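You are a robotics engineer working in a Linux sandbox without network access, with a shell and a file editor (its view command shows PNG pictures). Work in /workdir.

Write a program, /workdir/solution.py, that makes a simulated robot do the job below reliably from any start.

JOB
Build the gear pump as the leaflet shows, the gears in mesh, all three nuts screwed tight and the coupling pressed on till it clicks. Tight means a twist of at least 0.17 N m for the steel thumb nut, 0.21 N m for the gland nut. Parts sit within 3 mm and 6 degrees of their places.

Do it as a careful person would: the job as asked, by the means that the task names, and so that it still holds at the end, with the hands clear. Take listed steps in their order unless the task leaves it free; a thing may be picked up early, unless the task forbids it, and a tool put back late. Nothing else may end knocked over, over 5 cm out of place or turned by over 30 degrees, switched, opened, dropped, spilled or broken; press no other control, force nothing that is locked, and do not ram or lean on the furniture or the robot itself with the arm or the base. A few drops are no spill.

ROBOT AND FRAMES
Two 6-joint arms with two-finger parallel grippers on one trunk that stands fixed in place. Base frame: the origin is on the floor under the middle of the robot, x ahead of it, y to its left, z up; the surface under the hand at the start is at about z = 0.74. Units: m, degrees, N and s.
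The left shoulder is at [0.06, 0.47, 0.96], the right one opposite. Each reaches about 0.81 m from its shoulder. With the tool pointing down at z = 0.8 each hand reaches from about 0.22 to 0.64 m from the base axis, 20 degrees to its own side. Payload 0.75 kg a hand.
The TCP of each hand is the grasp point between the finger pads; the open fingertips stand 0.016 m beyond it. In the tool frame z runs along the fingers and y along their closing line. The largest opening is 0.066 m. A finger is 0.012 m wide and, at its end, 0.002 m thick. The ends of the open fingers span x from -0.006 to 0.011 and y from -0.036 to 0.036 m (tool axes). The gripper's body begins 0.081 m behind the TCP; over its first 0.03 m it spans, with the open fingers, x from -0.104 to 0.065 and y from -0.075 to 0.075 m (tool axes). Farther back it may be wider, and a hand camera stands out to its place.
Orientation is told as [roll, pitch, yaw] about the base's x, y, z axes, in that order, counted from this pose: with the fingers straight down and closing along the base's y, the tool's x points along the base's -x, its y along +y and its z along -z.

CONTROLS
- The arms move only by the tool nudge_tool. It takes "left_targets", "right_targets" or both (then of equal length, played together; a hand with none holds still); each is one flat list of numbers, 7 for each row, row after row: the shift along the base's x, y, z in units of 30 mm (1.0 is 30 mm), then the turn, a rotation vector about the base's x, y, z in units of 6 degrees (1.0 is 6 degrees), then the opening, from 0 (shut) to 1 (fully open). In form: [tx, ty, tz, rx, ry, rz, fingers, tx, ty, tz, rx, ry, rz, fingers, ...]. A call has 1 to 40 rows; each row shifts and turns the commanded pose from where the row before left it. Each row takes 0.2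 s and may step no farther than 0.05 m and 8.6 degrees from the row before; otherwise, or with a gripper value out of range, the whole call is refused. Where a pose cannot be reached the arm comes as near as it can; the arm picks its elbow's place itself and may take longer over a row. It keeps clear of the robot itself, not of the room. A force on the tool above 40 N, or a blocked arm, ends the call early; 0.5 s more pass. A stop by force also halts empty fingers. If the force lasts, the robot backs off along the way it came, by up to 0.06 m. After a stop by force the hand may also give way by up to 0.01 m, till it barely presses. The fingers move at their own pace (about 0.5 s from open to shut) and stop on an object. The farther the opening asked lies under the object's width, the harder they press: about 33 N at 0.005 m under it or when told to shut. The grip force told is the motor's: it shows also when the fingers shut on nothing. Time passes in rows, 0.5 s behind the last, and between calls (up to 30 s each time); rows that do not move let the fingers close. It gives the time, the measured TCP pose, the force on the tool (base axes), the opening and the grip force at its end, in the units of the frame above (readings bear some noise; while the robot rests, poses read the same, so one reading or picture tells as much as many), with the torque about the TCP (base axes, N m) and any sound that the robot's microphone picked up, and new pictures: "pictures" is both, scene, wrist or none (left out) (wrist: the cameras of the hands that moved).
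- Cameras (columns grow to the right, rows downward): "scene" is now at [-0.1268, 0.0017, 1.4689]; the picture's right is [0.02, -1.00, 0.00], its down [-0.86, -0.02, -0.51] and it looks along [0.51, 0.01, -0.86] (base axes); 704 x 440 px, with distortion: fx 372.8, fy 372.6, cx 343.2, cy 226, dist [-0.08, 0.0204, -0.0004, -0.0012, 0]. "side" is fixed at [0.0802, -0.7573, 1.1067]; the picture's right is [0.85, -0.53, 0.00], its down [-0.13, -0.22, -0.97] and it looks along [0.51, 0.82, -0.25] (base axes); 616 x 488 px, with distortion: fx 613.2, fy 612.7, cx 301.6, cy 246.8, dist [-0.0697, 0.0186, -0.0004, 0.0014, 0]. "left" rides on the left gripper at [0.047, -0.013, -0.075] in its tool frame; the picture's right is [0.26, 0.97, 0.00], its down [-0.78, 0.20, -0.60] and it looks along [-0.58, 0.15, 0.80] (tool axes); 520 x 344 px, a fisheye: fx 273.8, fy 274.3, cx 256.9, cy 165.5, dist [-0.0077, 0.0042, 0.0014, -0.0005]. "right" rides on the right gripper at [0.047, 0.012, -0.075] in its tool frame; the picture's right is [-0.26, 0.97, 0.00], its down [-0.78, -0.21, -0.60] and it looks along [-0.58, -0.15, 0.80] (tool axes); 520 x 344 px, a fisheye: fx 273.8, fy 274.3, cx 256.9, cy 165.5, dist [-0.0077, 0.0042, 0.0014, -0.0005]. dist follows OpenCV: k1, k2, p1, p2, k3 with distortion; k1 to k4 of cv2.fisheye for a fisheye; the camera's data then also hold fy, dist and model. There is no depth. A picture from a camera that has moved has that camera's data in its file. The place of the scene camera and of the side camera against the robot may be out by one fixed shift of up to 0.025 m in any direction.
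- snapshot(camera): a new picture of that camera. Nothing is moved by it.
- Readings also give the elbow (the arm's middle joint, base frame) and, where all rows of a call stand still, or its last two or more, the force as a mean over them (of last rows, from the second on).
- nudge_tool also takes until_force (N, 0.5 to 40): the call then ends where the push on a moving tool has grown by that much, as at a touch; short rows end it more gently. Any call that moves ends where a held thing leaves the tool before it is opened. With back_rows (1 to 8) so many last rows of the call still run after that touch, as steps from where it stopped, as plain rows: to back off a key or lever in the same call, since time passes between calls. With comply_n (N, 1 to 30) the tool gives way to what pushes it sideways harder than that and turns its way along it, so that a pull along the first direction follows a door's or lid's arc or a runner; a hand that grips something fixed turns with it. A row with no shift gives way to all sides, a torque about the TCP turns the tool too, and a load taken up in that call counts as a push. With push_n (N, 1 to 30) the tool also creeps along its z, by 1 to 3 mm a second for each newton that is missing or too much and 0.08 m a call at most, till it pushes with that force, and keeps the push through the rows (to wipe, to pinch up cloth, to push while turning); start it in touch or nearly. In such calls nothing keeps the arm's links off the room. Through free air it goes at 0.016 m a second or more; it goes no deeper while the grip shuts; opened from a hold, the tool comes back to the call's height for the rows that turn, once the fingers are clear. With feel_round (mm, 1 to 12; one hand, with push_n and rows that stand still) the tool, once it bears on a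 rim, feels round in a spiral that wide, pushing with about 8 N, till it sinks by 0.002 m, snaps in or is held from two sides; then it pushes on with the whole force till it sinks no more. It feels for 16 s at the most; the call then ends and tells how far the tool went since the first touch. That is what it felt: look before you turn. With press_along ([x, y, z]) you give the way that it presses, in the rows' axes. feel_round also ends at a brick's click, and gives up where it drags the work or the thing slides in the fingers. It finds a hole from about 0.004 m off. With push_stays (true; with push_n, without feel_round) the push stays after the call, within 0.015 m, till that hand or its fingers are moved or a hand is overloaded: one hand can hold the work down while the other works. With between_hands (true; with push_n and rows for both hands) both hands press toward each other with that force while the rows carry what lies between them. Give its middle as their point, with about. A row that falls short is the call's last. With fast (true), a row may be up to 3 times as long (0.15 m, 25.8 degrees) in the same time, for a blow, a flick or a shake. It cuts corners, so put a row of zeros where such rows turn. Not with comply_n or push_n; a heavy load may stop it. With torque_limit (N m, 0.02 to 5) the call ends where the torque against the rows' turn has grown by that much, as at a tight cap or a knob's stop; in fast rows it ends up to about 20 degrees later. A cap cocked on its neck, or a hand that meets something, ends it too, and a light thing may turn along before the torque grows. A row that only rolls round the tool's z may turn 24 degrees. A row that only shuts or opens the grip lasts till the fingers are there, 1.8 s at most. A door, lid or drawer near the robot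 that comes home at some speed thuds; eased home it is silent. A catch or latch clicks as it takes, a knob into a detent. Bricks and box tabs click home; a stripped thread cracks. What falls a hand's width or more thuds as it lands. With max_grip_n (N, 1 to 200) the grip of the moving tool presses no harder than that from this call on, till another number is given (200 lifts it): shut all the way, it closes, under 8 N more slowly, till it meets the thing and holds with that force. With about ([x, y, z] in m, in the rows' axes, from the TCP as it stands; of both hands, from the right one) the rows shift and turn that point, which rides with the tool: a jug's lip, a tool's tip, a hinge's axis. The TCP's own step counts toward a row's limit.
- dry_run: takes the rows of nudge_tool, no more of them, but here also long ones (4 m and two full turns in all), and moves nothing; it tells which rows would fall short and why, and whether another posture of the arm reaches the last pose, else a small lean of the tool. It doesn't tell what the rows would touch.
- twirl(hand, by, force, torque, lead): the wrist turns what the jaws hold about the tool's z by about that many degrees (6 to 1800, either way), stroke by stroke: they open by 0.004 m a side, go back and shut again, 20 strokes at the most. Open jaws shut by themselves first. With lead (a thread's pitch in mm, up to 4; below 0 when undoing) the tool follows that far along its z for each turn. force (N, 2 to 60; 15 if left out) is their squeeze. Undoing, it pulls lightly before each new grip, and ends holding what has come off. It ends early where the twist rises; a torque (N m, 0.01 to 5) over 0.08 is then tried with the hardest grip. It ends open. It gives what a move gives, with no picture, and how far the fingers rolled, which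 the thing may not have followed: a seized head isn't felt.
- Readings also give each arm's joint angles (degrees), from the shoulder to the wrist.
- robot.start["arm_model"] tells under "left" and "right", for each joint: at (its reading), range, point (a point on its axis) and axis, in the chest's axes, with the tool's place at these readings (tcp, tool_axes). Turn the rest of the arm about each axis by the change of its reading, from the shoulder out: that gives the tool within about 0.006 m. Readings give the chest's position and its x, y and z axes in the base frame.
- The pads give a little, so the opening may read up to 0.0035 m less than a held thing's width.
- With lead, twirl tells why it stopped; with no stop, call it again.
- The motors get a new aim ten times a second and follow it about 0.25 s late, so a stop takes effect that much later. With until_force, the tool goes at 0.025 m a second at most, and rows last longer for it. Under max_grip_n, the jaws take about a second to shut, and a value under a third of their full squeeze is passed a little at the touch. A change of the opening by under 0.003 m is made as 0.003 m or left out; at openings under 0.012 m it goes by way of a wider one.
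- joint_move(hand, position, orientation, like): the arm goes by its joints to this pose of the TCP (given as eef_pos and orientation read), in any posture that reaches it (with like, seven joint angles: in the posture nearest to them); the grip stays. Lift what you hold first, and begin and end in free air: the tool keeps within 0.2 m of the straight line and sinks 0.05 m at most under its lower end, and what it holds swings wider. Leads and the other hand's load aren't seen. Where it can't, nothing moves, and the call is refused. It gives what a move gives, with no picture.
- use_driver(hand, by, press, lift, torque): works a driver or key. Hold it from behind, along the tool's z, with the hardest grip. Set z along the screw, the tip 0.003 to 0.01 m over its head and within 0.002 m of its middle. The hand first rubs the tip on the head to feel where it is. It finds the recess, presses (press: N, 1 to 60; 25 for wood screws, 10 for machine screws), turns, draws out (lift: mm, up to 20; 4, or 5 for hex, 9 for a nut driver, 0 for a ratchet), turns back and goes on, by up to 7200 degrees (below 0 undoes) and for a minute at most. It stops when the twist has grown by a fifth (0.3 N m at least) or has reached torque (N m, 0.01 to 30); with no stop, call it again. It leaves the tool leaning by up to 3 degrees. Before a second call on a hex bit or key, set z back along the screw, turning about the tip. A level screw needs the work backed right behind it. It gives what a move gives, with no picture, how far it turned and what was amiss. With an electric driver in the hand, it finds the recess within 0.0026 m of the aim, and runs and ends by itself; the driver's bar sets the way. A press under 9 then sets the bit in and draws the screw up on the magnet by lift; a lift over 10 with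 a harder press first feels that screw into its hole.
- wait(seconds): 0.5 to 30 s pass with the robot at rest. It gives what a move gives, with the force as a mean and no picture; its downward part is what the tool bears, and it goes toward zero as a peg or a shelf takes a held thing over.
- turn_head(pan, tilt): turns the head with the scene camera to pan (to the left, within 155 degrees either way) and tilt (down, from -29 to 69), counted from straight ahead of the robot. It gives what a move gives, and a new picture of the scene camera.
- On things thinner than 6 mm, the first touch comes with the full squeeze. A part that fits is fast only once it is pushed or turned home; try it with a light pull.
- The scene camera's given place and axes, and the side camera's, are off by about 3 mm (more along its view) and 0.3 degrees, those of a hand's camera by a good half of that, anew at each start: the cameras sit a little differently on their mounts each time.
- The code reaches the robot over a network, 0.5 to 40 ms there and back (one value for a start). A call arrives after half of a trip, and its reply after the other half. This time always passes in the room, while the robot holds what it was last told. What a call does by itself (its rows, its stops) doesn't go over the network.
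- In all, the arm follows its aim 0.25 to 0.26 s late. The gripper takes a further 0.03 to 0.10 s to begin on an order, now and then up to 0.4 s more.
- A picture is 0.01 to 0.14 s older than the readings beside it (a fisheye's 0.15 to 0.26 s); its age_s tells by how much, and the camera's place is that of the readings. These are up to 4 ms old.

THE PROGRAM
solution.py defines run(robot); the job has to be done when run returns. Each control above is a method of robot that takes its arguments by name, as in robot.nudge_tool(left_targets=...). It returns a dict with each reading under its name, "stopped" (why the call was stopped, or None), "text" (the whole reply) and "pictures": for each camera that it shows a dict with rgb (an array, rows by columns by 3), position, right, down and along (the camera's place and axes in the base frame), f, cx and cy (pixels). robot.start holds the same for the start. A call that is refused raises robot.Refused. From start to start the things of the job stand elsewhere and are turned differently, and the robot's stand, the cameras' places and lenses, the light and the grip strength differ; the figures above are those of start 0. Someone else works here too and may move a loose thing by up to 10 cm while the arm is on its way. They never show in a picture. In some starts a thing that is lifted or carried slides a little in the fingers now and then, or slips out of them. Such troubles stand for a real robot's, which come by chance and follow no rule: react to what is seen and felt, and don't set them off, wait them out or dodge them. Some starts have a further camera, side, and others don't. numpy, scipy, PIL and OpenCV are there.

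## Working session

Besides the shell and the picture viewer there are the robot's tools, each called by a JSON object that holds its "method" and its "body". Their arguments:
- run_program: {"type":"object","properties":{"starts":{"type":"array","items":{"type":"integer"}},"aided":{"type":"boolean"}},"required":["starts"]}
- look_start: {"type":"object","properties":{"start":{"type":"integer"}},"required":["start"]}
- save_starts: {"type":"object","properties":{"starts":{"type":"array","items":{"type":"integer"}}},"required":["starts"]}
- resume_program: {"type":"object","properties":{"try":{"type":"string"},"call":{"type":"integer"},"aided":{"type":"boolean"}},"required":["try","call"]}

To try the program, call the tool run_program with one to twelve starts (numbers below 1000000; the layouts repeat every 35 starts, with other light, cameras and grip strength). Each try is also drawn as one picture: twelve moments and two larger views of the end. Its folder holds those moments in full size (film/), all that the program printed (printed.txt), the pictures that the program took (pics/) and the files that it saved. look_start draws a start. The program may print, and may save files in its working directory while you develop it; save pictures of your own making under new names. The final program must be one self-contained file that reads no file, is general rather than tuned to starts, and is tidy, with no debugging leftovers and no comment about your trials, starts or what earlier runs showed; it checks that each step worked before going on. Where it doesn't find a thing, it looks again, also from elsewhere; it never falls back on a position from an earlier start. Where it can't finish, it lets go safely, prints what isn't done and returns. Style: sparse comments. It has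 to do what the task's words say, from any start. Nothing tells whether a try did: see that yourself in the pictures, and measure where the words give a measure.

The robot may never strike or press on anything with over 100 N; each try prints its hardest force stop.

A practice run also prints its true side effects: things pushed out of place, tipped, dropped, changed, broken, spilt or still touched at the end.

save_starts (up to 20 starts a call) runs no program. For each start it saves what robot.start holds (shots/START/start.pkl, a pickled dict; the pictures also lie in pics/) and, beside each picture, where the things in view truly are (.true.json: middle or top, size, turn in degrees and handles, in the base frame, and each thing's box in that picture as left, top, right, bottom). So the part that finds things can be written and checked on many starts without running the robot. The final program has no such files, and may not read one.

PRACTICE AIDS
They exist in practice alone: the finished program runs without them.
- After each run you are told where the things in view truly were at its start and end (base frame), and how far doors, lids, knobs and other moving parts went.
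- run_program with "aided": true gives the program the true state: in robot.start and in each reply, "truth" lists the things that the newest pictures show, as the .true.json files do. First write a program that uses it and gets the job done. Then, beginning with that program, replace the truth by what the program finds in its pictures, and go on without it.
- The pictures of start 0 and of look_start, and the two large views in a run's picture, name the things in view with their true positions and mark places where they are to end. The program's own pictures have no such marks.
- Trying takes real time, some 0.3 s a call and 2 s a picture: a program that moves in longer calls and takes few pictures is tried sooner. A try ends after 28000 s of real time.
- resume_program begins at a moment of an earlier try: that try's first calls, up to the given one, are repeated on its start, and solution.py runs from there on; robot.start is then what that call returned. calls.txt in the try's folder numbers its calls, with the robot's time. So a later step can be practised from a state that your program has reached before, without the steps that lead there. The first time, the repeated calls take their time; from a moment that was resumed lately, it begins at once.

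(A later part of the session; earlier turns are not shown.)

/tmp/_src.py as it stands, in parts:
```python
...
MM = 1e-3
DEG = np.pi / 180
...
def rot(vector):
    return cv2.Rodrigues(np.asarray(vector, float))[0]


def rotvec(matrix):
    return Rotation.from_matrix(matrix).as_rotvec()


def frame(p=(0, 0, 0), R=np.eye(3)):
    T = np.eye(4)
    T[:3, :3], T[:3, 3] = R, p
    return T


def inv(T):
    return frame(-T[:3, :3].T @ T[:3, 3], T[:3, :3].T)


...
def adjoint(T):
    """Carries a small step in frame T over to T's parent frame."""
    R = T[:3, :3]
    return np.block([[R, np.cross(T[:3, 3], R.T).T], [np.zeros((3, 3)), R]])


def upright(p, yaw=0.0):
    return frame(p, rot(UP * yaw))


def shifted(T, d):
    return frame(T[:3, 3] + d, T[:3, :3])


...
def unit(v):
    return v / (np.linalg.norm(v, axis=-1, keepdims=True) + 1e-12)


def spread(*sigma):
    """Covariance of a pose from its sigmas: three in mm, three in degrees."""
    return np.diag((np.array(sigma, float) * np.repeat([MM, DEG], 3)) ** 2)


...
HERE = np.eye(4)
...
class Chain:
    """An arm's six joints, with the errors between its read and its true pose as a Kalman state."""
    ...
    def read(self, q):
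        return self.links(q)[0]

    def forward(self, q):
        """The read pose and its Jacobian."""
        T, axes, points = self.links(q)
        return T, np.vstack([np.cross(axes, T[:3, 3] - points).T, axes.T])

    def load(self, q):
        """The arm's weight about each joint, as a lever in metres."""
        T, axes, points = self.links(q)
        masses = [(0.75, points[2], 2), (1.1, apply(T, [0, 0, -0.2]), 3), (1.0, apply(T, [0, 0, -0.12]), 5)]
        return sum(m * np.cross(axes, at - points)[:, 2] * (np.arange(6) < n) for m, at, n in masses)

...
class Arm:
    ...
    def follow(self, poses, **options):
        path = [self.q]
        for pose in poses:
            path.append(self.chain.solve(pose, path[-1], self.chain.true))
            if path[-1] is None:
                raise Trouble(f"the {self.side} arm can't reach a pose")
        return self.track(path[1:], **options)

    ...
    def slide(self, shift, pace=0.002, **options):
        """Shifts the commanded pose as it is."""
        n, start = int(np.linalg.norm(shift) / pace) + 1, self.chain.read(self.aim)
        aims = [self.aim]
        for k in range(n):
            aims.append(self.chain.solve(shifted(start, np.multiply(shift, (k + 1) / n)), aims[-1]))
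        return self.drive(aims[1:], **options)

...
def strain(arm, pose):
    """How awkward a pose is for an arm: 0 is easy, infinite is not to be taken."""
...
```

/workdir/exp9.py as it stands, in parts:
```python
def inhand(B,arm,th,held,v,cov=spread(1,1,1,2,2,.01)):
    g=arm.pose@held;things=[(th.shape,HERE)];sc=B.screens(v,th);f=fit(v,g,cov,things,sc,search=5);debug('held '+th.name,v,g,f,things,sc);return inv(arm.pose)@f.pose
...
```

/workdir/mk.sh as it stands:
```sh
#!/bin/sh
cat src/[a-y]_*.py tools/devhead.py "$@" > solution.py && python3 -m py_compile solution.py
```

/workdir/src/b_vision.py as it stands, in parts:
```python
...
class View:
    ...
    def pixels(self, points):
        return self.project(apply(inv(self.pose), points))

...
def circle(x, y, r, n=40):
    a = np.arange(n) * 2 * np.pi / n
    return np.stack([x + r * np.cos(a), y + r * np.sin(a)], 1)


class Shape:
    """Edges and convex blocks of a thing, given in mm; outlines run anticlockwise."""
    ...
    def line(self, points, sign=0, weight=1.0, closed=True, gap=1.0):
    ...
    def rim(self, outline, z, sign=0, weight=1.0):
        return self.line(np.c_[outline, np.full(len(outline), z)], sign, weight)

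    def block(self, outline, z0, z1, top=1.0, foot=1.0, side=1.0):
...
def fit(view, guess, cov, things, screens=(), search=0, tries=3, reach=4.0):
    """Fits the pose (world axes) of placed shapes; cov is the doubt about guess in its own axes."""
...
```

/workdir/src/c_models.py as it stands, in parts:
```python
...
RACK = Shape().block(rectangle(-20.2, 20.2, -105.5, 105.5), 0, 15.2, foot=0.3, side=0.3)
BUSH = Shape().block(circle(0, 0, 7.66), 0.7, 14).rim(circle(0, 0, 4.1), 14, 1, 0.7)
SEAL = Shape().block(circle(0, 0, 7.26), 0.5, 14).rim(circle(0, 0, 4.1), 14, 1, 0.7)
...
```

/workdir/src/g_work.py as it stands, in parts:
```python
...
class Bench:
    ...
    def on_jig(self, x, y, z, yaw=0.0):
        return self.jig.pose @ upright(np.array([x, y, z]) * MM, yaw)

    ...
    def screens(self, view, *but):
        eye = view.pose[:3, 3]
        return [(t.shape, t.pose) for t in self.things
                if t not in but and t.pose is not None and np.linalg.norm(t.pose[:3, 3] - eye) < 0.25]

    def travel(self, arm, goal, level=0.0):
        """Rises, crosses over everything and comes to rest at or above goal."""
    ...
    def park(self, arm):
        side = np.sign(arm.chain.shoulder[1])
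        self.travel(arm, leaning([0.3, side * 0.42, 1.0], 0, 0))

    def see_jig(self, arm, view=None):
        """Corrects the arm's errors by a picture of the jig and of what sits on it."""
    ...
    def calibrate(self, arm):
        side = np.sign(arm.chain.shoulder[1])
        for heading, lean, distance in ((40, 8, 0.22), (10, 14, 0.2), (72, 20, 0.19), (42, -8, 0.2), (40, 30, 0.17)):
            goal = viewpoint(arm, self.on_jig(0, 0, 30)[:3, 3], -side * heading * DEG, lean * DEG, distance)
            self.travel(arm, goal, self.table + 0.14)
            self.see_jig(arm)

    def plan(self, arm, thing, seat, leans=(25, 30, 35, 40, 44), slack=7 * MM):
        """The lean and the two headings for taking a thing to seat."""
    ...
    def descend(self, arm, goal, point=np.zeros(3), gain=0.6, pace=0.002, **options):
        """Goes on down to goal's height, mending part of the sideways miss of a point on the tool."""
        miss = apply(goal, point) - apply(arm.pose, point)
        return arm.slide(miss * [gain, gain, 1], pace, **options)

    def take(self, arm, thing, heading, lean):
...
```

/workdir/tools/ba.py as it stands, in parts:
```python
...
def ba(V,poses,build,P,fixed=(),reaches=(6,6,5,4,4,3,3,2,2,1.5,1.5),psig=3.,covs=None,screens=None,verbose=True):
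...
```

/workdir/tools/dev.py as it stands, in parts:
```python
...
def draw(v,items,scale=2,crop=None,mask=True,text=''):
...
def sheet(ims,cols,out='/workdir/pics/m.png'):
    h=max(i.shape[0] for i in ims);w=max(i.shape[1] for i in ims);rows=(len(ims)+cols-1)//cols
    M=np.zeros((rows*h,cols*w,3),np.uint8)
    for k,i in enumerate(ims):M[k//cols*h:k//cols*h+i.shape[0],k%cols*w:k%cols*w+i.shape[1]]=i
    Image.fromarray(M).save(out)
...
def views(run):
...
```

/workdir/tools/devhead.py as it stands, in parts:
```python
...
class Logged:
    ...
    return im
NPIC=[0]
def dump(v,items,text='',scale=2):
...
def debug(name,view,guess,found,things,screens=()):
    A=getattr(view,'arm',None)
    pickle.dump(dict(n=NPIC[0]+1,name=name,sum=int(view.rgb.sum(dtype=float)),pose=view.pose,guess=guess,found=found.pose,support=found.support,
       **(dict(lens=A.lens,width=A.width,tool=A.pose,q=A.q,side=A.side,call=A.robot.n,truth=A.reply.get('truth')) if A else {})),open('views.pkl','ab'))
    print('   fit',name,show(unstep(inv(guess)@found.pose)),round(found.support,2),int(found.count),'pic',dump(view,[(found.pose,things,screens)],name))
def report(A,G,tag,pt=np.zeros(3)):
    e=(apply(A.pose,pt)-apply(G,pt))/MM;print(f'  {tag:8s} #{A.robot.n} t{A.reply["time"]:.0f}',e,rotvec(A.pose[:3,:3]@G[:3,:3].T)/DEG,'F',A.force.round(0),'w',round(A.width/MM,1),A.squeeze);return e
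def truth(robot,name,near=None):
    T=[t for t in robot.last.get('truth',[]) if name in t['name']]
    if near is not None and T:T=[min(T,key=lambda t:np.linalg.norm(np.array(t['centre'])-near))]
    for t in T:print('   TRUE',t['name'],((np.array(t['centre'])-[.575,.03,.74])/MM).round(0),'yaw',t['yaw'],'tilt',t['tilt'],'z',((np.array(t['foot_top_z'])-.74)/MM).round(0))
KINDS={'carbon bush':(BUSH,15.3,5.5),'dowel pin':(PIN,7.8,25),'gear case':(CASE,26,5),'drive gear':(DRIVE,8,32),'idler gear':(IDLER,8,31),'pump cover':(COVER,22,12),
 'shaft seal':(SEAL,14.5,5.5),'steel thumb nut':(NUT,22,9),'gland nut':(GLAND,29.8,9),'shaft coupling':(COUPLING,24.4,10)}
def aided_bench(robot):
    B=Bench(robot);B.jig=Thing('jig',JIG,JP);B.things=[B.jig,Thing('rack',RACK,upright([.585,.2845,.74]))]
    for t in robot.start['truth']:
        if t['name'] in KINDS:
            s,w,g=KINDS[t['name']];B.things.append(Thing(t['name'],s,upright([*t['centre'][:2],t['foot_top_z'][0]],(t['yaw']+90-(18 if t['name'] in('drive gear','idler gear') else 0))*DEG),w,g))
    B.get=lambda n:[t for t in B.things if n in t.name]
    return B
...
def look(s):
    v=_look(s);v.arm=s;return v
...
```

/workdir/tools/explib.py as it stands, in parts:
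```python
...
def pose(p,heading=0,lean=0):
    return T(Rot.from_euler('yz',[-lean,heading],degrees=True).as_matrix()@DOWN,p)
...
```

```bash
cd /workdir; head -38 runs/018_start2/printed.txt | cut -c1-150
```

```text
   fit jig [-0.07  0.04  0.01 -0.    0.13  0.1 ] 0.77 290 pic 1
   fit jig [ 0.32  0.17  0.21 -0.07 -0.07 -0.01] 0.78 247 pic 2
  seen [ 0.1   0.03  0.12 -0.08 -0.06 -0.04] 0.7893632745963742
start tip [-0.58  0.87  1.58] rot [0.11 0.04 0.18] F [-5.29  2.8   2.69] lead [-0.01 -0.57 -0.29  0.23 -0.09 -0.37]
down tip [-0.66  1.08  0.68] rot [0.17 0.07 0.22] F [-3.16  1.07  3.88] lead [-0.01 -0.47 -0.25  0.22 -0.29 -0.33]
down tip [-0.62  1.    0.59] rot [0.23 0.04 0.16] F [-3.37  1.03  5.54] lead [-0.03 -0.28 -0.24  0.16 -0.47 -0.17]
down tip [-0.04  0.75  0.6 ] rot [ 0.18 -0.19  0.19] F [-3.94  1.42  7.75] lead [-0.05 -0.11 -0.26  0.32 -0.42 -0.35]
down tip [0.07 0.81 0.61] rot [ 0.26 -0.23  0.13] F [-9.58  3.18 10.41] lead [-0.06  0.09 -0.25  0.31 -0.6  -0.21]
down tip [0.31 0.77 0.59] rot [ 0.22 -0.29  0.15] F [-11.97   4.29  11.83] lead [-0.05  0.27 -0.22  0.21 -0.74 -0.12]
down tip [0.74 0.6  0.52] rot [ 0.27 -0.43  0.04] F [-15.4    5.57  14.77] lead [-0.06  0.44 -0.21  0.25 -0.78 -0.  ]
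down tip [1.14 0.05 0.41] rot [ 0.26 -0.57 -0.05] F [-14.15   5.16  15.41] lead [-0.1   0.59 -0.18  0.25 -0.81  0.07]
down tip [ 1.45 -0.02  0.33] rot [ 0.28 -0.63 -0.07] F [-20.46   7.15  18.47] lead [-0.1   0.75 -0.12  0.19 -0.98  0.19]
  seen [ 0.27 -0.38 -0.23 -0.11 -0.05 -0.04] 0.7720011895573936
left tip [ 2.43 -0.39  0.44] rot [ 0.11 -0.94 -0.06] F [-7.96  1.47 16.36] lead [-0.28  0.55  0.18  0.46 -0.81 -0.27]
left tip [ 2.61 -0.5   0.45] rot [ 0.05 -1.07 -0.22] F [-3.45 -0.3  15.55] lead [-0.45  0.44  0.34  0.54 -0.72 -0.36]
left tip [ 2.59 -0.43  0.44] rot [ 0.04 -1.13 -0.29] F [-2.91 -0.91 15.21] lead [-0.63  0.34  0.53  0.63 -0.78 -0.52]
right tip [ 2.56 -0.42  0.44] rot [ 0.03 -1.14 -0.3 ] F [-5.45  0.6  14.98] lead [-0.43  0.5   0.19  0.56 -0.53 -0.33]
right tip [ 2.58 -0.42  0.44] rot [ 0.01 -1.12 -0.25] F [-16.48   5.68  16.11] lead [-0.23  0.64 -0.09  0.47 -0.37 -0.17]
right tip [ 2.6  -0.5   0.45] rot [ 0.02 -1.1  -0.25] F [-18.3    7.15  16.02] lead [-0.05  0.78 -0.36  0.4  -0.2   0.01]
right tip [ 2.61 -0.47  0.44] rot [ 0.08 -0.99 -0.05] F [-21.     8.36  17.36] lead [ 0.11  0.85 -0.45  0.37 -0.32  0.03]
right tip [ 2.69 -0.49  0.54] rot [ 0.14 -0.9   0.02] F [-21.31   8.26  16.48] lead [ 0.28  0.94 -0.58  0.26 -0.34  0.25]
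right tip [ 4.04 -1.11  0.74] rot [ 0.14 -0.93  0.13] F [-21.6    8.94  16.54] lead [ 0.45  0.81 -0.28  0.13 -0.45  0.43]
left tip [ 4.05 -1.19  0.75] rot [ 0.15 -0.92  0.13] F [-13.9    5.39  15.72] lead [ 0.24  0.63  0.09  0.19 -0.72  0.25]
left tip [ 4.29 -1.24  0.64] rot [ 0.08 -0.99  0.1 ] F [-4.53  0.82 15.2 ] lead [ 0.07  0.46  0.39  0.24 -0.79  0.09]
left tip [ 4.31 -1.28  0.65] rot [ 0.02 -1.09 -0.11] F [-3.79  0.31 15.2 ] lead [-0.08  0.38  0.5   0.21 -0.69  0.14]
back tip [ 4.31 -1.26  0.76] rot [-0.15 -1.24 -0.18] F [ 2.41 -1.61 13.62] lead [ 0.05  0.12  0.99 -0.11 -0.63  0.52]
back tip [ 4.1  -1.24  0.89] rot [-0.31 -1.59 -0.19] F [ 9.37 -3.61 10.43] lead [ 0.13 -0.03  1.16  0.05 -0.26  0.36]
back tip [ 4.04 -1.31  0.89] rot [-0.56 -1.91 -0.16] F [12.81 -5.01  9.08] lead [ 0.23 -0.23  1.42  0.04  0.08  0.3 ]
fwd tip [ 4.04 -1.31  0.89] rot [-0.56 -1.91 -0.16] F [ 1.64 -0.46  8.9 ] lead [ 0.15  0.15  0.65  0.37  0.41 -0.13]
fwd tip [ 4.03 -1.27  0.99] rot [-0.49 -1.78 -0.22] F [-7.63  3.75  9.57] lead [ 0.08  0.49  0.04  0.49  0.52 -0.26]
fwd tip [ 4.22 -1.31  0.76] rot [-0.17 -1.24 -0.26] F [-14.45   5.73  12.94] lead [-0.02  0.54  0.14  0.13 -0.22  0.23]
fwd tip [ 4.3  -1.34  0.75] rot [-0.14 -1.09 -0.23] F [-18.39   6.83  14.72] lead [-0.09  0.84 -0.42  0.22 -0.15  0.02]
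fwd tip [ 5.7  -2.01  0.53] rot [-0.01 -0.96 -0.28] F [-22.02   8.    17.47] lead [-0.19  0.81 -0.35  0.23 -0.36  0.06]
fwd tip [ 7.45 -2.81  0.73] rot [ 0.   -0.92 -0.32] F [-20.94   6.94  16.15] lead [-0.27  0.81 -0.29  0.17 -0.47  0.1 ]
back tip [ 7.54 -2.77  0.66] rot [ 0.02 -1.02 -0.34] F [-1.25 -0.85 14.79] lead [-0.2   0.42  0.45  0.03 -0.69  0.38]
back tip [ 7.43 -2.73  0.76] rot [-0.15 -1.29 -0.34] F [ 3.59 -2.23 13.02] lead [-0.1   0.21  0.76 -0.01 -0.45  0.41]
back tip [ 7.25 -2.74  0.88] rot [-0.48 -1.67 -0.33] F [11.24 -4.91  9.55] lead [ 0.02  0.1   0.86 -0.01  0.07  0.3 ]
down tip [ 7.26 -2.77  0.9 ] rot [-0.51 -1.87 -0.32] F [ 2.38 -1.24 11.76] lead [-0.    0.5   0.59  0.15  0.1   0.16]
```

```bash
cd /workdir; cat > /tmp/a.py <<'E'
import sys;sys.path.insert(0,'tools')
from dev import *
D,c=pickle.load(open('runs/018_start2/D.pkl','rb'));C=Chain.__new__(Chain);C.__dict__.update(c)
tau=np.array([C.forward(d['q'])[1].T@np.r_[d['F'],d['M']] for d in D]);lead=np.array([d['aim']-d['q'] for d in D])/DEG
for j in range(6):
    X=np.c_[lead[:,j],np.ones(len(D))];x=np.linalg.lstsq(X,tau[:,j],rcond=None)[0];print(j,x,(tau[:,j]-X@x).std(),tau[:,j].std())
print(D[0]['q']/DEG);J=C.forward(D[0]['q'])[1];print(J)
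for d,t,l in zip(D,tau,lead):print(d['tag'],t,l,(d['q']-D[0]['q'])/DEG)
E
python3 /tmp/a.py
```

```text
0 [-1.33  0.05] 0.4304272641620742 0.4903046222228534
1 [-3.29 -5.93] 1.4925874508250079 3.186644230166087
2 [-4.71 -1.82] 0.8601439303985325 2.2785868906020768
3 [-0.08 -0.28] 0.16637961170359614 0.16691141508118953
4 [-1.93 -0.61] 1.2803078695479688 1.5645001252855875
5 [ 0.01 -0.03] 0.059410212392915725 0.059446929420335665
[ 44.08  51.97  64.01 -22.09  33.8   38.39]
[[-0.42 -0.11 -0.21 -0.08 -0.08 -0.  ]
 [-0.49  0.11  0.21 -0.06  0.16  0.  ]
 [-0.   -0.65 -0.37 -0.04 -0.09 -0.  ]
 [ 0.    0.7   0.7  -0.65  0.76 -0.52]
 [ 0.    0.72  0.72  0.63  0.55  0.21]
 [-1.    0.   -0.    0.44  0.34  0.83]]
start [-0.56 -1.03  0.53  0.02  0.53  0.05] [-0.01 -0.57 -0.29  0.23 -0.09 -0.37] [0. 0. 0. 0. 0. 0.]
down [-0.14 -1.83 -0.32  0.05  0.36  0.11] [-0.01 -0.47 -0.25  0.22 -0.29 -0.33] [ 0.    0.09 -0.01 -0.11 -0.01  0.11]
down [-0.08 -2.72 -0.72 -0.03  0.39  0.06] [-0.03 -0.28 -0.24  0.16 -0.47 -0.17] [ 0.02  0.11 -0.01 -0.18 -0.03  0.1 ]
down [-0.18 -4.   -1.31 -0.14  0.35  0.03] [-0.05 -0.11 -0.26  0.32 -0.42 -0.35] [ 0.04  0.14  0.02 -0.47 -0.27  0.43]
down [-0.11 -4.76 -0.53 -0.03  1.07  0.05] [-0.06  0.09 -0.25  0.31 -0.6  -0.21] [ 0.05  0.15  0.02 -0.58 -0.29  0.44]
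down [-0.31 -5.27 -0.29 -0.08  1.39  0.04] [-0.05  0.27 -0.22  0.21 -0.74 -0.12] [ 0.04  0.17  0.   -0.61 -0.36  0.5 ]
down [-0.38 -6.62 -0.34 -0.12  1.69  0.03] [-0.06  0.44 -0.21  0.25 -0.78 -0.  ] [ 0.05  0.22 -0.01 -0.78 -0.51  0.53]
down [-0.34 -7.2  -0.93 -0.19  1.44 -0.01] [-0.1   0.59 -0.18  0.25 -0.81  0.07] [ 0.09  0.27 -0.04 -0.9  -0.67  0.61]
down [-0.36 -8.08 -0.07 -0.1   2.31  0.04] [-0.1   0.75 -0.12  0.19 -0.98  0.19] [ 0.09  0.33 -0.1  -0.98 -0.7   0.64]
left [ 0.62 -8.93 -3.37 -0.26  0.15 -0.  ] [-0.28  0.55  0.18  0.46 -0.81 -0.27] [ 0.08  0.37 -0.08 -1.18 -1.09  0.92]
left [ 0.83 -9.19 -4.51 -0.35 -0.6  -0.04] [-0.45  0.44  0.34  0.54 -0.72 -0.36] [ 0.05  0.32  0.08 -1.18 -1.39  0.82]
left [ 1.07 -9.09 -4.61 -0.38 -0.7  -0.06] [-0.63  0.34  0.53  0.63 -0.78 -0.52] [ 0.03  0.28  0.2  -1.2  -1.54  0.79]
right [ 0.67 -8.58 -3.76 -0.33 -0.28 -0.03] [-0.43  0.5   0.19  0.56 -0.53 -0.33] [ 0.03  0.27  0.23 -1.21 -1.58  0.79]
right [-0.06 -7.7  -0.91 -0.2   1.29 -0.04] [-0.23  0.64 -0.09  0.47 -0.37 -0.17] [ 0.03  0.28  0.19 -1.19 -1.53  0.83]
right [-0.54 -7.29 -0.22 -0.19  1.68 -0.04] [-0.05  0.78 -0.36  0.4  -0.2   0.01] [ 0.04  0.3   0.14 -1.19 -1.48  0.83]
right [-0.76 -7.65  0.18 -0.32  2.14 -0.11] [ 0.11  0.85 -0.45  0.37 -0.32  0.03] [ 0.08  0.39 -0.09 -1.22 -1.14  0.98]
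right [-0.6  -7.1   0.52 -0.28  2.19 -0.13] [ 0.28  0.94 -0.58  0.26 -0.34  0.25] [ 0.1   0.46 -0.29 -1.17 -0.9   0.95]
right [-0.97 -7.03  0.66 -0.26  2.35 -0.09] [ 0.45  0.81 -0.28  0.13 -0.45  0.43] [ 0.13  0.76 -0.92 -1.11 -0.57  0.94]
left [-0.47 -7.67 -1.35 -0.38  1.21 -0.08] [ 0.24  0.63  0.09  0.19 -0.72  0.25] [ 0.14  0.77 -0.96 -1.11 -0.52  0.94]
left [ 0.31 -8.74 -3.96 -0.45 -0.23 -0.06] [ 0.07  0.46  0.39  0.24 -0.79  0.09] [ 0.12  0.78 -0.93 -1.09 -0.67  0.93]
left [ 0.48 -8.9  -4.24 -0.46 -0.42 -0.06] [-0.08  0.38  0.5   0.21 -0.69  0.14] [ 0.07  0.7  -0.72 -0.99 -0.99  0.7 ]
back [ 0.4  -8.94 -5.59 -0.46 -1.37 -0.  ] [ 0.05  0.12  0.99 -0.11 -0.63  0.52] [ 0.02  0.58 -0.42 -0.99 -1.39  0.74]
back [ 0.21 -8.19 -6.7  -0.57 -2.36  0.03] [ 0.13 -0.03  1.16  0.05 -0.26  0.36] [ 0.02  0.34  0.18 -1.48 -2.09  1.32]
back [ 0.37 -7.9  -7.31 -0.59 -2.85  0.02] [ 0.23 -0.23  1.42  0.04  0.08  0.3 ] [-0.    0.17  0.69 -1.8  -2.76  1.81]
fwd [ 0.04 -6.22 -4.02 -0.53 -1.24 -0.11] [ 0.15  0.15  0.65  0.37  0.41 -0.13] [-0.    0.17  0.69 -1.8  -2.76  1.81]
fwd [-0.58 -5.15 -1.37 -0.37  0.23 -0.1 ] [ 0.08  0.49  0.04  0.49  0.52 -0.26] [-0.01  0.21  0.53 -1.59 -2.54  1.52]
fwd [-0.44 -6.07 -0.42 -0.31  1.21 -0.12] [-0.02  0.54  0.14  0.13 -0.22  0.23] [ 0.01  0.54 -0.36 -0.91 -1.46  0.61]
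fwd [-0.38 -6.53  0.16 -0.17  1.76 -0.04] [-0.09  0.84 -0.42  0.22 -0.15  0.02] [ 0.    0.63 -0.6  -0.69 -1.19  0.4 ]
fwd [-0.31 -7.64  0.29 -0.21  2.21 -0.1 ] [-0.19  0.81 -0.35  0.23 -0.36  0.06] [ 0.03  1.06 -1.47 -0.39 -0.63 -0.05]
fwd [ 0.12 -7.04  0.3  -0.15  2.06 -0.1 ] [-0.27  0.81 -0.29  0.17 -0.47  0.1 ] [ 0.02  1.47 -2.36 -0.02 -0.16 -0.5 ]
back [ 0.67 -9.13 -4.93 -0.33 -0.88  0.03] [-0.2   0.42  0.45  0.03 -0.69  0.38] [ 0.03  1.45 -2.28 -0.19 -0.29 -0.37]
back [ 0.5  -8.83 -5.79 -0.42 -1.57  0.05] [-0.1   0.21  0.76 -0.01 -0.45  0.41] [ 0.01  1.26 -1.78 -0.46 -0.88  0.01]
back [ 0.58 -8.01 -7.01 -0.5  -2.68  0.06] [ 0.02  0.1   0.86 -0.01  0.07  0.3 ] [-0.03  0.98 -1.07 -0.78 -1.75  0.53]
down [ 0.2  -7.93 -5.05 -0.47 -1.34 -0.  ] [-0.    0.5   0.59  0.15  0.1   0.16] [-0.01  0.9  -0.82 -1.13 -2.07  0.91]
down [ 0.02 -9.08 -4.76 -0.43 -0.82  0.03] [-0.02  0.81  0.56  0.11 -0.15  0.26] [ 0.01  0.91 -0.8  -1.29 -2.1   1.03]
down [  0.37 -11.53  -5.97  -0.53  -0.99   0.  ] [-0.05  1.15  0.43  0.24 -0.26  0.23] [ 0.04  0.91 -0.7  -1.61 -2.27  1.3 ]
down [  0.41 -12.56  -5.29  -0.42  -0.25   0.05] [-0.06  1.47  0.36  0.2  -0.44  0.33] [ 0.05  0.92 -0.66 -1.77 -2.37  1.43]
up [ -0.03 -10.23  -3.13  -0.49   0.36  -0.13] [-0.06  1.04  0.42  0.41 -0.14  0.05] [ 0.05  0.91 -0.68 -1.71 -2.3   1.4 ]
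up [ 0.12 -8.57 -3.59 -0.44 -0.44 -0.06] [-0.03  0.63  0.43  0.45  0.22 -0.06] [ 0.02  0.88 -0.67 -1.5  -2.28  1.2 ]
up [-0.03 -6.51 -3.87 -0.49 -1.14 -0.07] [-0.01  0.22  0.49  0.51  0.49 -0.2 ] [ 0.    0.86 -0.71 -1.29 -2.17  1.04]
up [-0.23 -4.95 -3.49 -0.5  -1.28 -0.1 ] [ 0.05 -0.24  0.6   0.35  0.77 -0.01] [-0.06  0.89 -0.82 -0.88 -2.06  0.54]
up [ 0.63 -4.2  -4.35 -0.4  -2.16 -0.06] [ 0.02 -0.54  0.54  0.3   0.71 -0.09] [-0.03  0.78 -0.77 -0.57 -1.61  0.32]
up [ 0.65 -3.34 -4.23 -0.35 -2.32 -0.05] [ 0.02 -0.88  0.51  0.28  0.68 -0.18] [-0.03  0.71 -0.77 -0.3  -1.18  0.11]
up [ 0.55 -2.49 -4.11 -0.35 -2.42 -0.06] [-0.01 -1.14  0.39  0.24  0.61 -0.18] [ 0.    0.57 -0.68 -0.02 -0.7  -0.19]
up [ 0.74 -1.41 -3.44 -0.22 -2.24 -0.04] [-0.01 -1.33  0.2   0.1   0.33 -0.07] [ 0.    0.36 -0.54  0.37 -0.01 -0.59]
up [ 0.48 -0.31 -1.83 -0.09 -1.4  -0.01] [-0.03 -1.65  0.18  0.01  0.26 -0.08] [ 0.02  0.29 -0.57  0.7   0.49 -0.88]
up [ 0.66  0.09 -2.78 -0.18 -2.17 -0.06] [-0.02 -1.94  0.04 -0.04  0.36 -0.05] [ 0.01  0.2  -0.51  0.99  0.81 -1.2 ]
up [ 0.93  0.71 -2.99 -0.12 -2.54 -0.06] [-0.01 -2.2  -0.12  0.02  0.23 -0.16] [ 0.    0.07 -0.43  1.17  1.37 -1.38]
up [ 0.56  1.73 -1.83 -0.09 -1.96 -0.05] [-0.01 -2.33 -0.22  0.03  0.06 -0.14] [-0.   -0.16 -0.44  1.39  1.98 -1.69]
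```

```bash
cd /workdir; cat > /tmp/a.py <<'E'
import sys;sys.path.insert(0,'tools')
from dev import *
from ba import ba
M=[m for r in('017_start0','017_start1','017_start2') for m in views(r) if m['name']=='carbon bush' and m['support']>.4]
V=[m['view']() for m in M];P=[upright(np.r_[m['found'][:2,3],.74]) for m in M]
def tube(p):
    p=type('P',(),p);return Shape().block(circle(0,0,p.r),p.z0,p.z1).rim(circle(0,0,p.ri),p.zi,1,.7)
Q,poses=ba(V,P,tube,dict(r=7.66,z0=.7,z1=14,ri=4.1,zi=14),covs=[spread(2,2,.3,.1,.1,.01)]*len(V),reaches=(4,4,3,3,2,2,1.5,1.5))
ims=[]
for m,v,p in zip(M,V,poses):
    t=min([t for t in m['truth'] if 'bush' in t['name']],key=lambda t:np.linalg.norm(np.array(t['centre'])-p[:3,3]))
    print((p[:3,3]-[*t['centre'][:2],.74])/MM,(m['found'][:3,3]-[*t['centre'][:2],.74])/MM,t['centre'])
    uv=v.pixels(p[:3,3]+[0,0,.007]).astype(int);ims.append(draw(v,[(p,[(tube(Q),HERE)])],4,crop=(uv[0]-32,max(0,uv[1]-36),uv[0]+32,uv[1]+36),mask=False))
sheet(ims,6)
E
python3 /tmp/a.py
```

```text
r=7.74(0.03) z0=1.14(0.31) z1=13.63(0.26) ri=3.90(0.03) zi=13.51(0.26)
support [0.9  0.81 0.79 0.91 0.81 0.79 0.94 0.93 0.85 0.89 0.8  0.86 0.93 0.81 0.8 ]
[ 0.11 -1.04 -0.2 ] [ 0.06 -1.12 -0.37] [0.416, 0.087, 0.747]
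[ 0.31 -1.14 -0.18] [ 0.07 -1.74 -0.73] [0.416, 0.087, 0.747]
[ 0.12 -1.26 -0.3 ] [-0.13 -1.92 -0.84] [0.416, 0.087, 0.747]
[-0.22 -0.89 -0.2 ] [-0.26 -0.96 -0.42] [0.363, 0.126, 0.747]
[ 0.22 -1.02 -0.18] [-0.   -1.58 -0.68] [0.363, 0.126, 0.747]
[-0.1  -0.97 -0.35] [-0.34 -1.56 -0.89] [0.363, 0.126, 0.747]
[-0.93 -1.55  0.25] [-1.06 -1.65  0.2 ] [0.387, 0.159, 0.747]
[-1.3  -1.44  0.49] [-1.67 -1.72  0.56] [0.387, 0.159, 0.747]
[-1.55 -2.06  0.29] [-1.56 -2.06  0.64] [0.387, 0.159, 0.747]
[-0.6  -0.33  0.06] [-1.03 -0.61  0.2 ] [0.459, 0.083, 0.747]
[-1.09 -0.77  0.17] [-0.56 -0.51 -0.32] [0.459, 0.083, 0.747]
[-1.19 -0.78  0.12] [-0.51 -0.34 -0.48] [0.459, 0.083, 0.747]
[-0.75 -0.84 -0.1 ] [-1.22 -1.4   0.17] [0.53, 0.208, 0.747]
[-0.95 -0.97  0.09] [-1.32 -1.44  0.2 ] [0.53, 0.208, 0.747]
[-1.23 -1.19  0.05] [-1.47 -1.49 -0.05] [0.53, 0.208, 0.747]
```

View /workdir/pics/m.png

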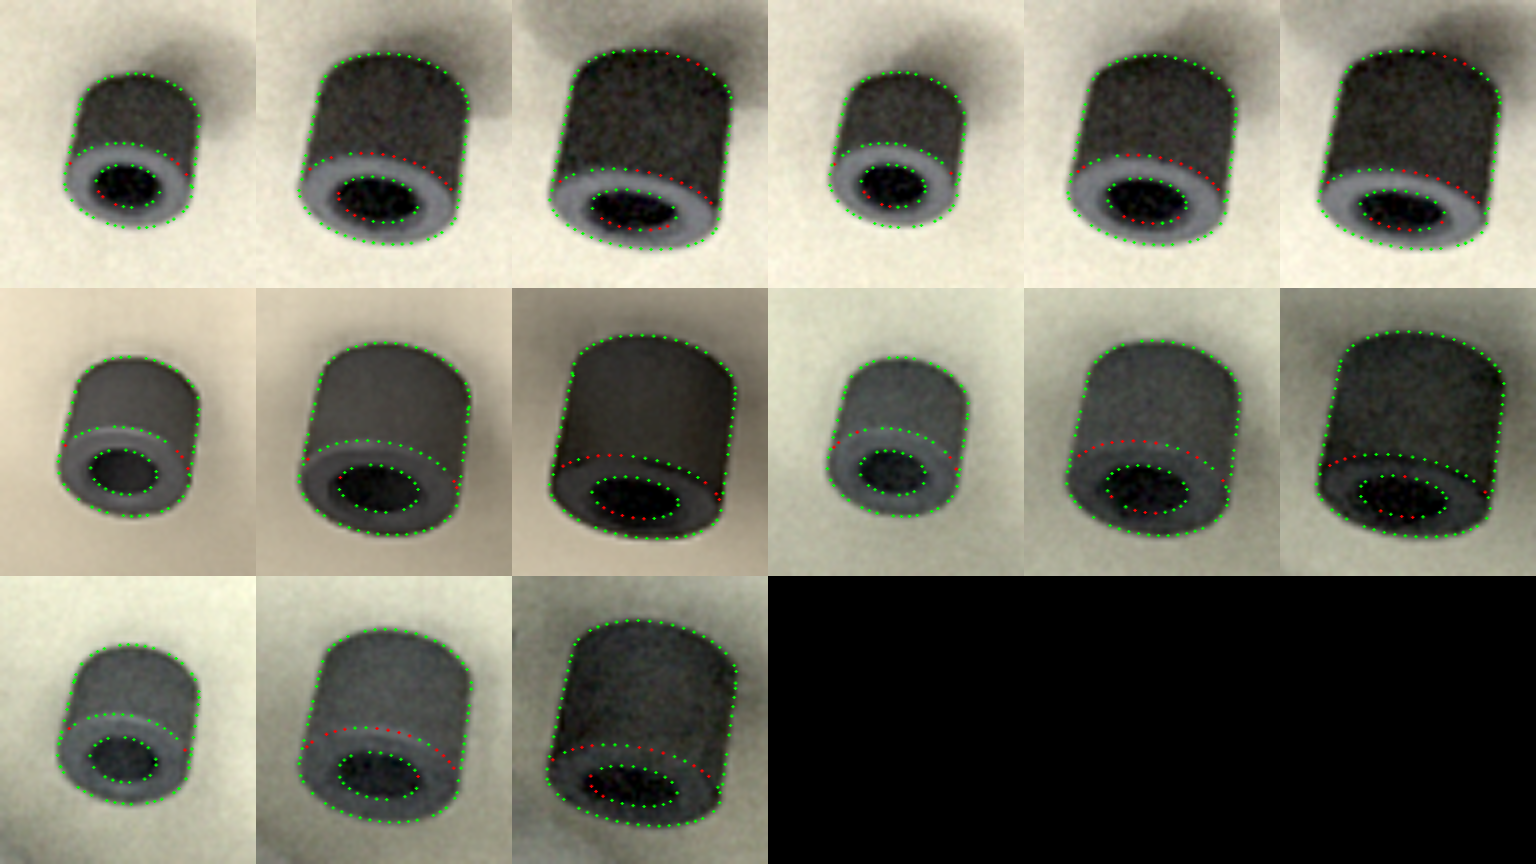

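```bash
cd /workdir; python3 - <<'E'
s=open('src/c_models.py').read()
s=s.replace("BUSH = Shape().block(circle(0, 0, 7.66), 0.7, 14).rim(circle(0, 0, 4.1), 14, 1, 0.7)","BUSH = Shape().block(circle(0, 0, 7.74), 1.1, 13.6).rim(circle(0, 0, 3.95), 13.5, 1, 0.3)")
open('src/c_models.py','w').write(s)
s=open('tools/devhead.py').read()
s=s.replace("'carbon bush':(BUSH,15.3,5.5)","'carbon bush':(BUSH,15.3,6.5)")
s=s.replace('''def truth(robot,name,near=None):''','''def tru(robot,name,near):
    T=[t for t in robot.last.get('truth',[]) if name in t['name']]
    if not T:return 'unseen'
    t=min(T,key=lambda t:np.linalg.norm(np.array(t['centre'])-near))
    return 'TRUE %s tilt %s foot %.0f'%(((np.array(t['centre'])-near)/MM)[:2].round(0),t['tilt'],(t['foot_top_z'][0]-near[2])/MM)
def truth(robot,name,near=None):''')
s=s.replace('''    print('   fit',name,''','''    if QUIET[0]:return
    print('   fit',name,''').replace("NPIC=[0]","NPIC=[0];QUIET=[0]")
s+='''def inhand(B,arm,th,held,v,cov=spread(.7,.3,.7,1,2,.01)):
    A=adjoint(inv(frame(R=held[:3,:3]))@frame(R=np.eye(3)))
    g=arm.pose@held;things=[(th.shape,HERE)];sc=B.screens(v,th);f=fit(v,g,cov,things,sc,search=4);debug('held '+th.name,v,g,f,things,sc);return inv(arm.pose)@f.pose
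def centred(held):
    z=unit(held[:3,2]*[1,0,1]);y=np.array([0,1.,0])
    return frame(held[:3,3]*[1,0,1],np.c_[np.cross(y,z),y,z])
'''
open('tools/devhead.py','w').write(s)
E
cat > exp11.py <<'E'
def run(robot):
    robot=Logged(robot);B=aided_bench(robot);L,R=B.left,B.right
    B.park(R);B.calibrate(L);th=B.get('bush')[0];rng=np.random.default_rng(int(abs(th.pose[0,3])*1e4))
    lean,h1,h2=B.plan(L,th,B.on_jig(0,-12.5,38),leans=(35,));held=centred(B.take(L,th,h1,lean))
    L.line(shifted(L.pose,[0,0,.02]),.005);L.line(shifted(L.pose,[0,0,.03]),.015);held=centred(inhand(B,L,th,held,L.look()));th.pose=None
    for y,h in((-12.5,-41.5),(12.5,-22)):
        S=B.on_jig(0,y,42,h*DEG)
        def at(x,y,z,t):return S@frame(np.array([x,y,z])*MM,rot([0,t*DEG,0]))@inv(held)
        def where():
            T=inv(S)@L.pose@held;return np.r_[T[:3,3]/MM,rotvec(T[:3,:3])[:2]/DEG,L.force[2]].round(1)
        B.travel(L,at(0,0,45,0));L.line(at(0,0,25,0));B.see_jig(L);L.line(at(0,0,12,0),.005);B.see_jig(L);QUIET[0]=1
        for k in range(10):
            t=(11,-11)[k%2];s=np.sign(t);ex,ey=rng.normal(size=2)*[.8,.4]*(k>1)
            print('strain',strain(L,at(0,0,0,t))) if k<2 else 0
            L.line(at(ex-2.5*s,ey,18,t),.005);L.line(at(ex-2.5*s,ey,8,t),.004);v=L.look();held=centred(inhand(B,L,th,held,v));a=where()
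            B.descend(L,at(ex-2.5*s,ey,-3.5,t),held[:3,3]);b=where()
            L.slide(S[:3,0]*s*5*MM,.0006);c=where()
            L.follow([at(ex+s*(2.5-2*u),ey,-3.5-2*u,t*(1-u)) for u in np.linspace(0,1,9)[1:]],free=False);d=where()
            L.look();print(y,'t',t,'e',np.round([ex,ey],1),'|',a[:3],b,c,d,tru(robot,'bush',S[:3,3]))
            L.line(at(0,0,10,0),.004)
E
./mk.sh exp11.py && python3 tools/mock.py | tail -3
```

```text
-12.5 t -11 e [ 0. -0.] | [3.7 0.5 8.8] [  3.    0.2  -3.5   0.1 -11.3  -0.3] [ -2.    0.2  -3.5   0.1 -11.3  -0.3] [-0.1  0.6 -5.1  0.  -0.  -0.3] unseen
-12.5 t 11 e [-0.6 -0.4] | [-2.9 -0.   8. ] [-3.  -0.3 -3.5  0.  10.9 -0.3] [ 2.  -0.3 -3.5  0.  10.9 -0.3] [ 7.4 -0.  24.   0.1 -2.5 -0.3] unseen
-12.5 t -11 e [-0.6 -0.4] | [2.6 0.  8.1] [  2.1  -0.2  -3.5   0.  -11.2  -0.3] [ -2.9  -0.2  -3.5   0.  -11.2  -0.3] [-1.   0.2 -5.5  0.   0.  -0.3] unseenTraceback (most recent call last):
  File "/workdir/tools/mock.py", line 30, in <module>
    g['run'](Mock())
    ~~~~~~~~^^^^^^^^
  File "/workdir/solution.py", line 991, in run
    L.slide(S[:3,0]*s*5*MM,.0006);c=where()
    ~~~~~~~^^^^^^^^^^^^^^^^^^^^^^
  File "/workdir/solution.py", line 676, in slide
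    return self.drive(aims[1:], **options)
           ~~~~~~~~~~^^^^^^^^^^^^^^^^^^^^^
  File "/workdir/solution.py", line 622, in drive
    T = self.chain.read(aim)
  File "/workdir/solution.py", line 474, in read
    return self.links(q)[0]
           ~~~~~~~~~~^^^
  File "/workdir/solution.py", line 467, in links
    for j, angle in enumerate(q - self.zero):
                              ~~^~~~~~~~~~~
TypeError: unsupported operand type(s) for -: 'NoneType' and 'float'
```

{"method": "run_program", "body": {"starts": [0,2], "aided": true}}

```text
start 0: the program crashed; ended at 76 s after 50 calls; force stops 0; side effects: gp bush is still touched; picture: runs/019_start0/film.png
truly, at the start (base frame, m): dowel pin middle [0.585, 0.25, 0.76], turned -90.0 degrees; dowel pin middle [0.585, 0.202, 0.76], turned -90.0 degrees; carbon bush middle [0.416, 0.087, 0.747], turned -119.0 degrees; carbon bush middle [0.363, 0.126, 0.747], turned -54.0 degrees; gear case middle [0.494, -0.177, 0.748], turned -93.0 degrees; drive gear middle [0.585, 0.364, 0.785], turned -79.0 degrees; idler gear middle [0.585, 0.304, 0.766], turned -79.0 degrees; pump cover middle [0.658, -0.192, 0.752], turned -77.0 degrees; shaft seal middle [0.473, 0.183, 0.747], turned -88.0 degrees; steel thumb nut middle [0.388, -0.088, 0.75], turned -84.0 degrees; steel thumb nut middle [0.313, -0.071, 0.75], turned -68.0 degrees; gland nut middle [0.362, -0.218, 0.75], turned -69.0 degrees; shaft coupling middle [0.389, 0.285, 0.752], turned -64.0 degrees
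truly, at the end (base frame, m): dowel pin middle [0.585, 0.25, 0.76], turned -90.0 degrees; dowel pin middle [0.585, 0.202, 0.76], turned -90.0 degrees; carbon bush middle [0.572, 0.019, 0.793], turned -42.0 degrees; carbon bush middle [0.363, 0.126, 0.747], turned -54.0 degrees; gear case middle [0.494, -0.177, 0.748], turned -93.0 degrees; drive gear middle [0.585, 0.364, 0.785], turned -79.0 degrees; idler gear middle [0.585, 0.304, 0.766], turned -79.0 degrees; pump cover middle [0.658, -0.192, 0.752], turned -77.0 degrees; shaft seal middle [0.473, 0.183, 0.747], turned -88.0 degrees; steel thumb nut middle [0.388, -0.088, 0.75], turned -84.0 degrees; steel thumb nut middle [0.313, -0.071, 0.75], turned -68.0 degrees; gland nut middle [0.362, -0.218, 0.75], turned -69.0 degrees; shaft coupling middle [0.389, 0.285, 0.752], turned -64.0 degrees; gear pump leaflet middle [0.759, 0.129, 0.873], turned -86.0 degrees
   fit jig [-5.13  1.03 -1.91  0.58  0.76 -1.87] 0.89 425 pic 1
   fit jig [ 0.56 -0.82 -0.05 -0.27 -0.13 -0.02] 0.84 410 pic 2
   fit jig [ 1.06  0.55  1.15 -0.    0.12 -0.14] 0.9 383 pic 3
   fit jig [-0.26 -0.89  0.45 -0.09 -0.08 -0.04] 0.88 382 pic 4
   fit jig [-0.29 -0.35  0.6   0.12  0.1  -0.01] 0.85 313 pic 5
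   fit carbon bush [ 0.58 -1.08 -0.37  0.02 -0.   -0.25] 0.91 61 pic 6
   fit carbon bush [ 0.1  -0.13  0.2   0.02 -0.01  0.01] 0.78 64 pic 7
   fit carbon bush [-0.15  0.09 -0.16  0.01 -0.01  0.07] 0.86 72 pic 8
  shut     #22 t36 [-0.28 -0.14 -1.2 ] [-0.11  0.08  0.26] F [-5.  3.  4.] w 14.2 33.3
   fit held carbon bush [ 0.23 -0.09  0.73  0.18  1.2  -0.  ] 0.92 46 pic 9
   fit jig [ 0.05  0.02  0.25 -0.   -0.01 -0.01] 0.81 360 pic 10
   fit jig [-0.06 -0.09 -0.25  0.06  0.05  0.06] 0.75 365 pic 11
strain inf
-12.5 t 11 e [-0.  0.] | [-2.2  1.   9.1] [-1.7 -0.  -3.1  0.1  9.2  2.8] [-1.4 -0.  -4.8  0.1 10.2 10. ] [ 0.6 -0.  -2.8  0.  -0.2 -3.2] TRUE [ 1. -0.] tilt 12 foot -5
strain inf
-12.5 t -11 e [ 0. -0.] | [1.8 0.6 5.7] [  4.3   1.1   0.9   0.  -11.4   5.3] [  3.5   0.8   0.7   0.  -12.4   0.8] [-0.  -0.2 -3.2  0.1 -0.4  4.1] TRUE [ 1. -0.] tilt 12 foot -6
Traceback (most recent call last):
  File "solution.py", line 990, in run
    B.descend(L,at(ex-2.5*s,ey,-3.5,t),held[:3,3]);b=where()
    ~~~~~~~~~^^^^^^^^^^^^^^^^^^^^^^^^^^^^^^^^^^^^^
  File "solution.py", line 862, in descend
    return arm.slide(miss * [gain, gain, 1], pace, **options)
           ~~~~~~~~~^^^^^^^^^^^^^^^^^^^^^^^^^^^^^^^^^^^^^^^^^
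  File "solution.py", line 676, in slide
    return self.drive(aims[1:], **options)
           ~~~~~~~~~~^^^^^^^^^^^^^^^^^^^^^
  File "solution.py", line 622, in drive
    T = self.chain.read(aim)
  File "solution.py", line 474, in read
    return self.links(q)[0]
           ~~~~~~~~~~^^^
  File "solution.py", line 467, in links
    for j, angle in enumerate(q - self.zero):
                              ~~^~~~~~~~~~~
TypeError: unsupported operand type(s) for -: 'NoneType' and 'float'

start 2: the program crashed; ended at 54 s after 35 calls; force stops 0; side effects: gp bush is still touched; picture: runs/019_start2/film.png
truly, at the start (base frame, m): dowel pin middle [0.585, 0.25, 0.76], turned -90.0 degrees; dowel pin middle [0.585, 0.202, 0.76], turned -90.0 degrees; carbon bush middle [0.459, 0.083, 0.747], turned -53.0 degrees; carbon bush middle [0.53, 0.208, 0.747], turned -87.0 degrees; gear case middle [0.513, -0.19, 0.748], turned -94.0 degrees; drive gear middle [0.585, 0.364, 0.785], turned -79.0 degrees; idler gear middle [0.585, 0.304, 0.766], turned -79.0 degrees; pump cover middle [0.65, -0.183, 0.752], turned -86.0 degrees; shaft seal middle [0.451, 0.297, 0.747], turned -87.0 degrees; steel thumb nut middle [0.412, -0.001, 0.75], turned -94.0 degrees; steel thumb nut middle [0.371, -0.17, 0.75], turned -62.0 degrees; gland nut middle [0.409, -0.269, 0.75], turned -129.0 degrees; shaft coupling middle [0.403, 0.265, 0.752], turned -78.0 degrees
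truly, at the end (base frame, m): dowel pin middle [0.585, 0.25, 0.76], turned -90.0 degrees; dowel pin middle [0.585, 0.202, 0.76], turned -90.0 degrees; carbon bush middle [0.575, 0.017, 0.787], turned -120.0 degrees; carbon bush middle [0.53, 0.208, 0.747], turned -87.0 degrees; gear case middle [0.513, -0.19, 0.748], turned -94.0 degrees; drive gear middle [0.585, 0.364, 0.785], turned -79.0 degrees; idler gear middle [0.585, 0.304, 0.766], turned -79.0 degrees; pump cover middle [0.65, -0.183, 0.752], turned -86.0 degrees; shaft seal middle [0.451, 0.297, 0.747], turned -87.0 degrees; steel thumb nut middle [0.412, -0.001, 0.75], turned -94.0 degrees; steel thumb nut middle [0.371, -0.17, 0.75], turned -62.0 degrees; gland nut middle [0.409, -0.269, 0.75], turned -129.0 degrees; shaft coupling middle [0.403, 0.265, 0.752], turned -78.0 degrees; gear pump leaflet middle [0.825, -0.088, 0.873], turned -88.0 degrees
  ] 0.91 456 pic 2
   fit jig [-0.23  0.95  0.11  0.16  0.41 -0.08] 0.91 368 pic 3
   fit jig [-0.33  0.18 -0.26  0.07 -0.15 -0.01] 0.91 437 pic 4
   fit jig [-0.46  0.19 -0.12  0.08  0.07  0.05] 0.9 322 pic 5
   fit carbon bush [-1.31 -0.22  0.19 -0.   -0.03 -0.03] 0.91 63 pic 6
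   fit carbon bush [-0.62  0.18  0.27 -0.01 -0.03  0.06] 0.83 69 pic 7
   fit carbon bush [-0.42 -0.1  -0.19 -0.01 -0.03  0.01] 0.84 71 pic 8
  shut     #22 t36 [ 1.54  0.41 -1.85] [-0.29 -0.38  0.03] F [-4.  5.  4.] w 14.5 32.7
   fit held carbon bush [ 0.16 -0.11  0.7   0.26  0.1   0.  ] 0.79 42 pic 9
   fit jig [-0.1  -0.2  -0.32 -0.03 -0.05 -0.  ] 0.85 370 pic 10
   fit jig [-0.24 -0.3   0.1   0.01  0.07  0.01] 0.84 383 pic 11
strain inf
  r = _umath_linalg.det(a, signature=signature)
Traceback (most recent call last):
  File "solution.py", line 991, in run
    L.slide(S[:3,0]*s*5*MM,.0006);c=where()
    ~~~~~~~^^^^^^^^^^^^^^^^^^^^^^
  File "solution.py", line 675, in slide
    aims.append(self.chain.solve(shifted(start, np.multiply(shift, (k + 1) / n)), aims[-1]))
                ~~~~~~~~~~~~~~~~^^^^^^^^^^^^^^^^^^^^^^^^^^^^^^^^^^^^^^^^^^^^^^^^^^^^^^^^^^^
  File "solution.py", line 499, in solve
    miss = np.r_[goal[:3, 3] - T[:3, 3], rotvec(goal[:3, :3] @ T[:3, :3].T)]
                                         ~~~~~~^^^^^^^^^^^^^^^^^^^^^^^^^^^^
  File "solution.py", line 21, in rotvec
    return Rotation.from_matrix(matrix).as_rotvec()
           ~~~~~~~~~~~~~~~~~~~~^^^^^^^^
  File "scipy/spatial/transform/_rotation.pyx", line 1159, in scipy.spatial.transform._rotation.Rotation.from_matrix
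numpy.linalg.LinAlgError: SVD did not converge
```

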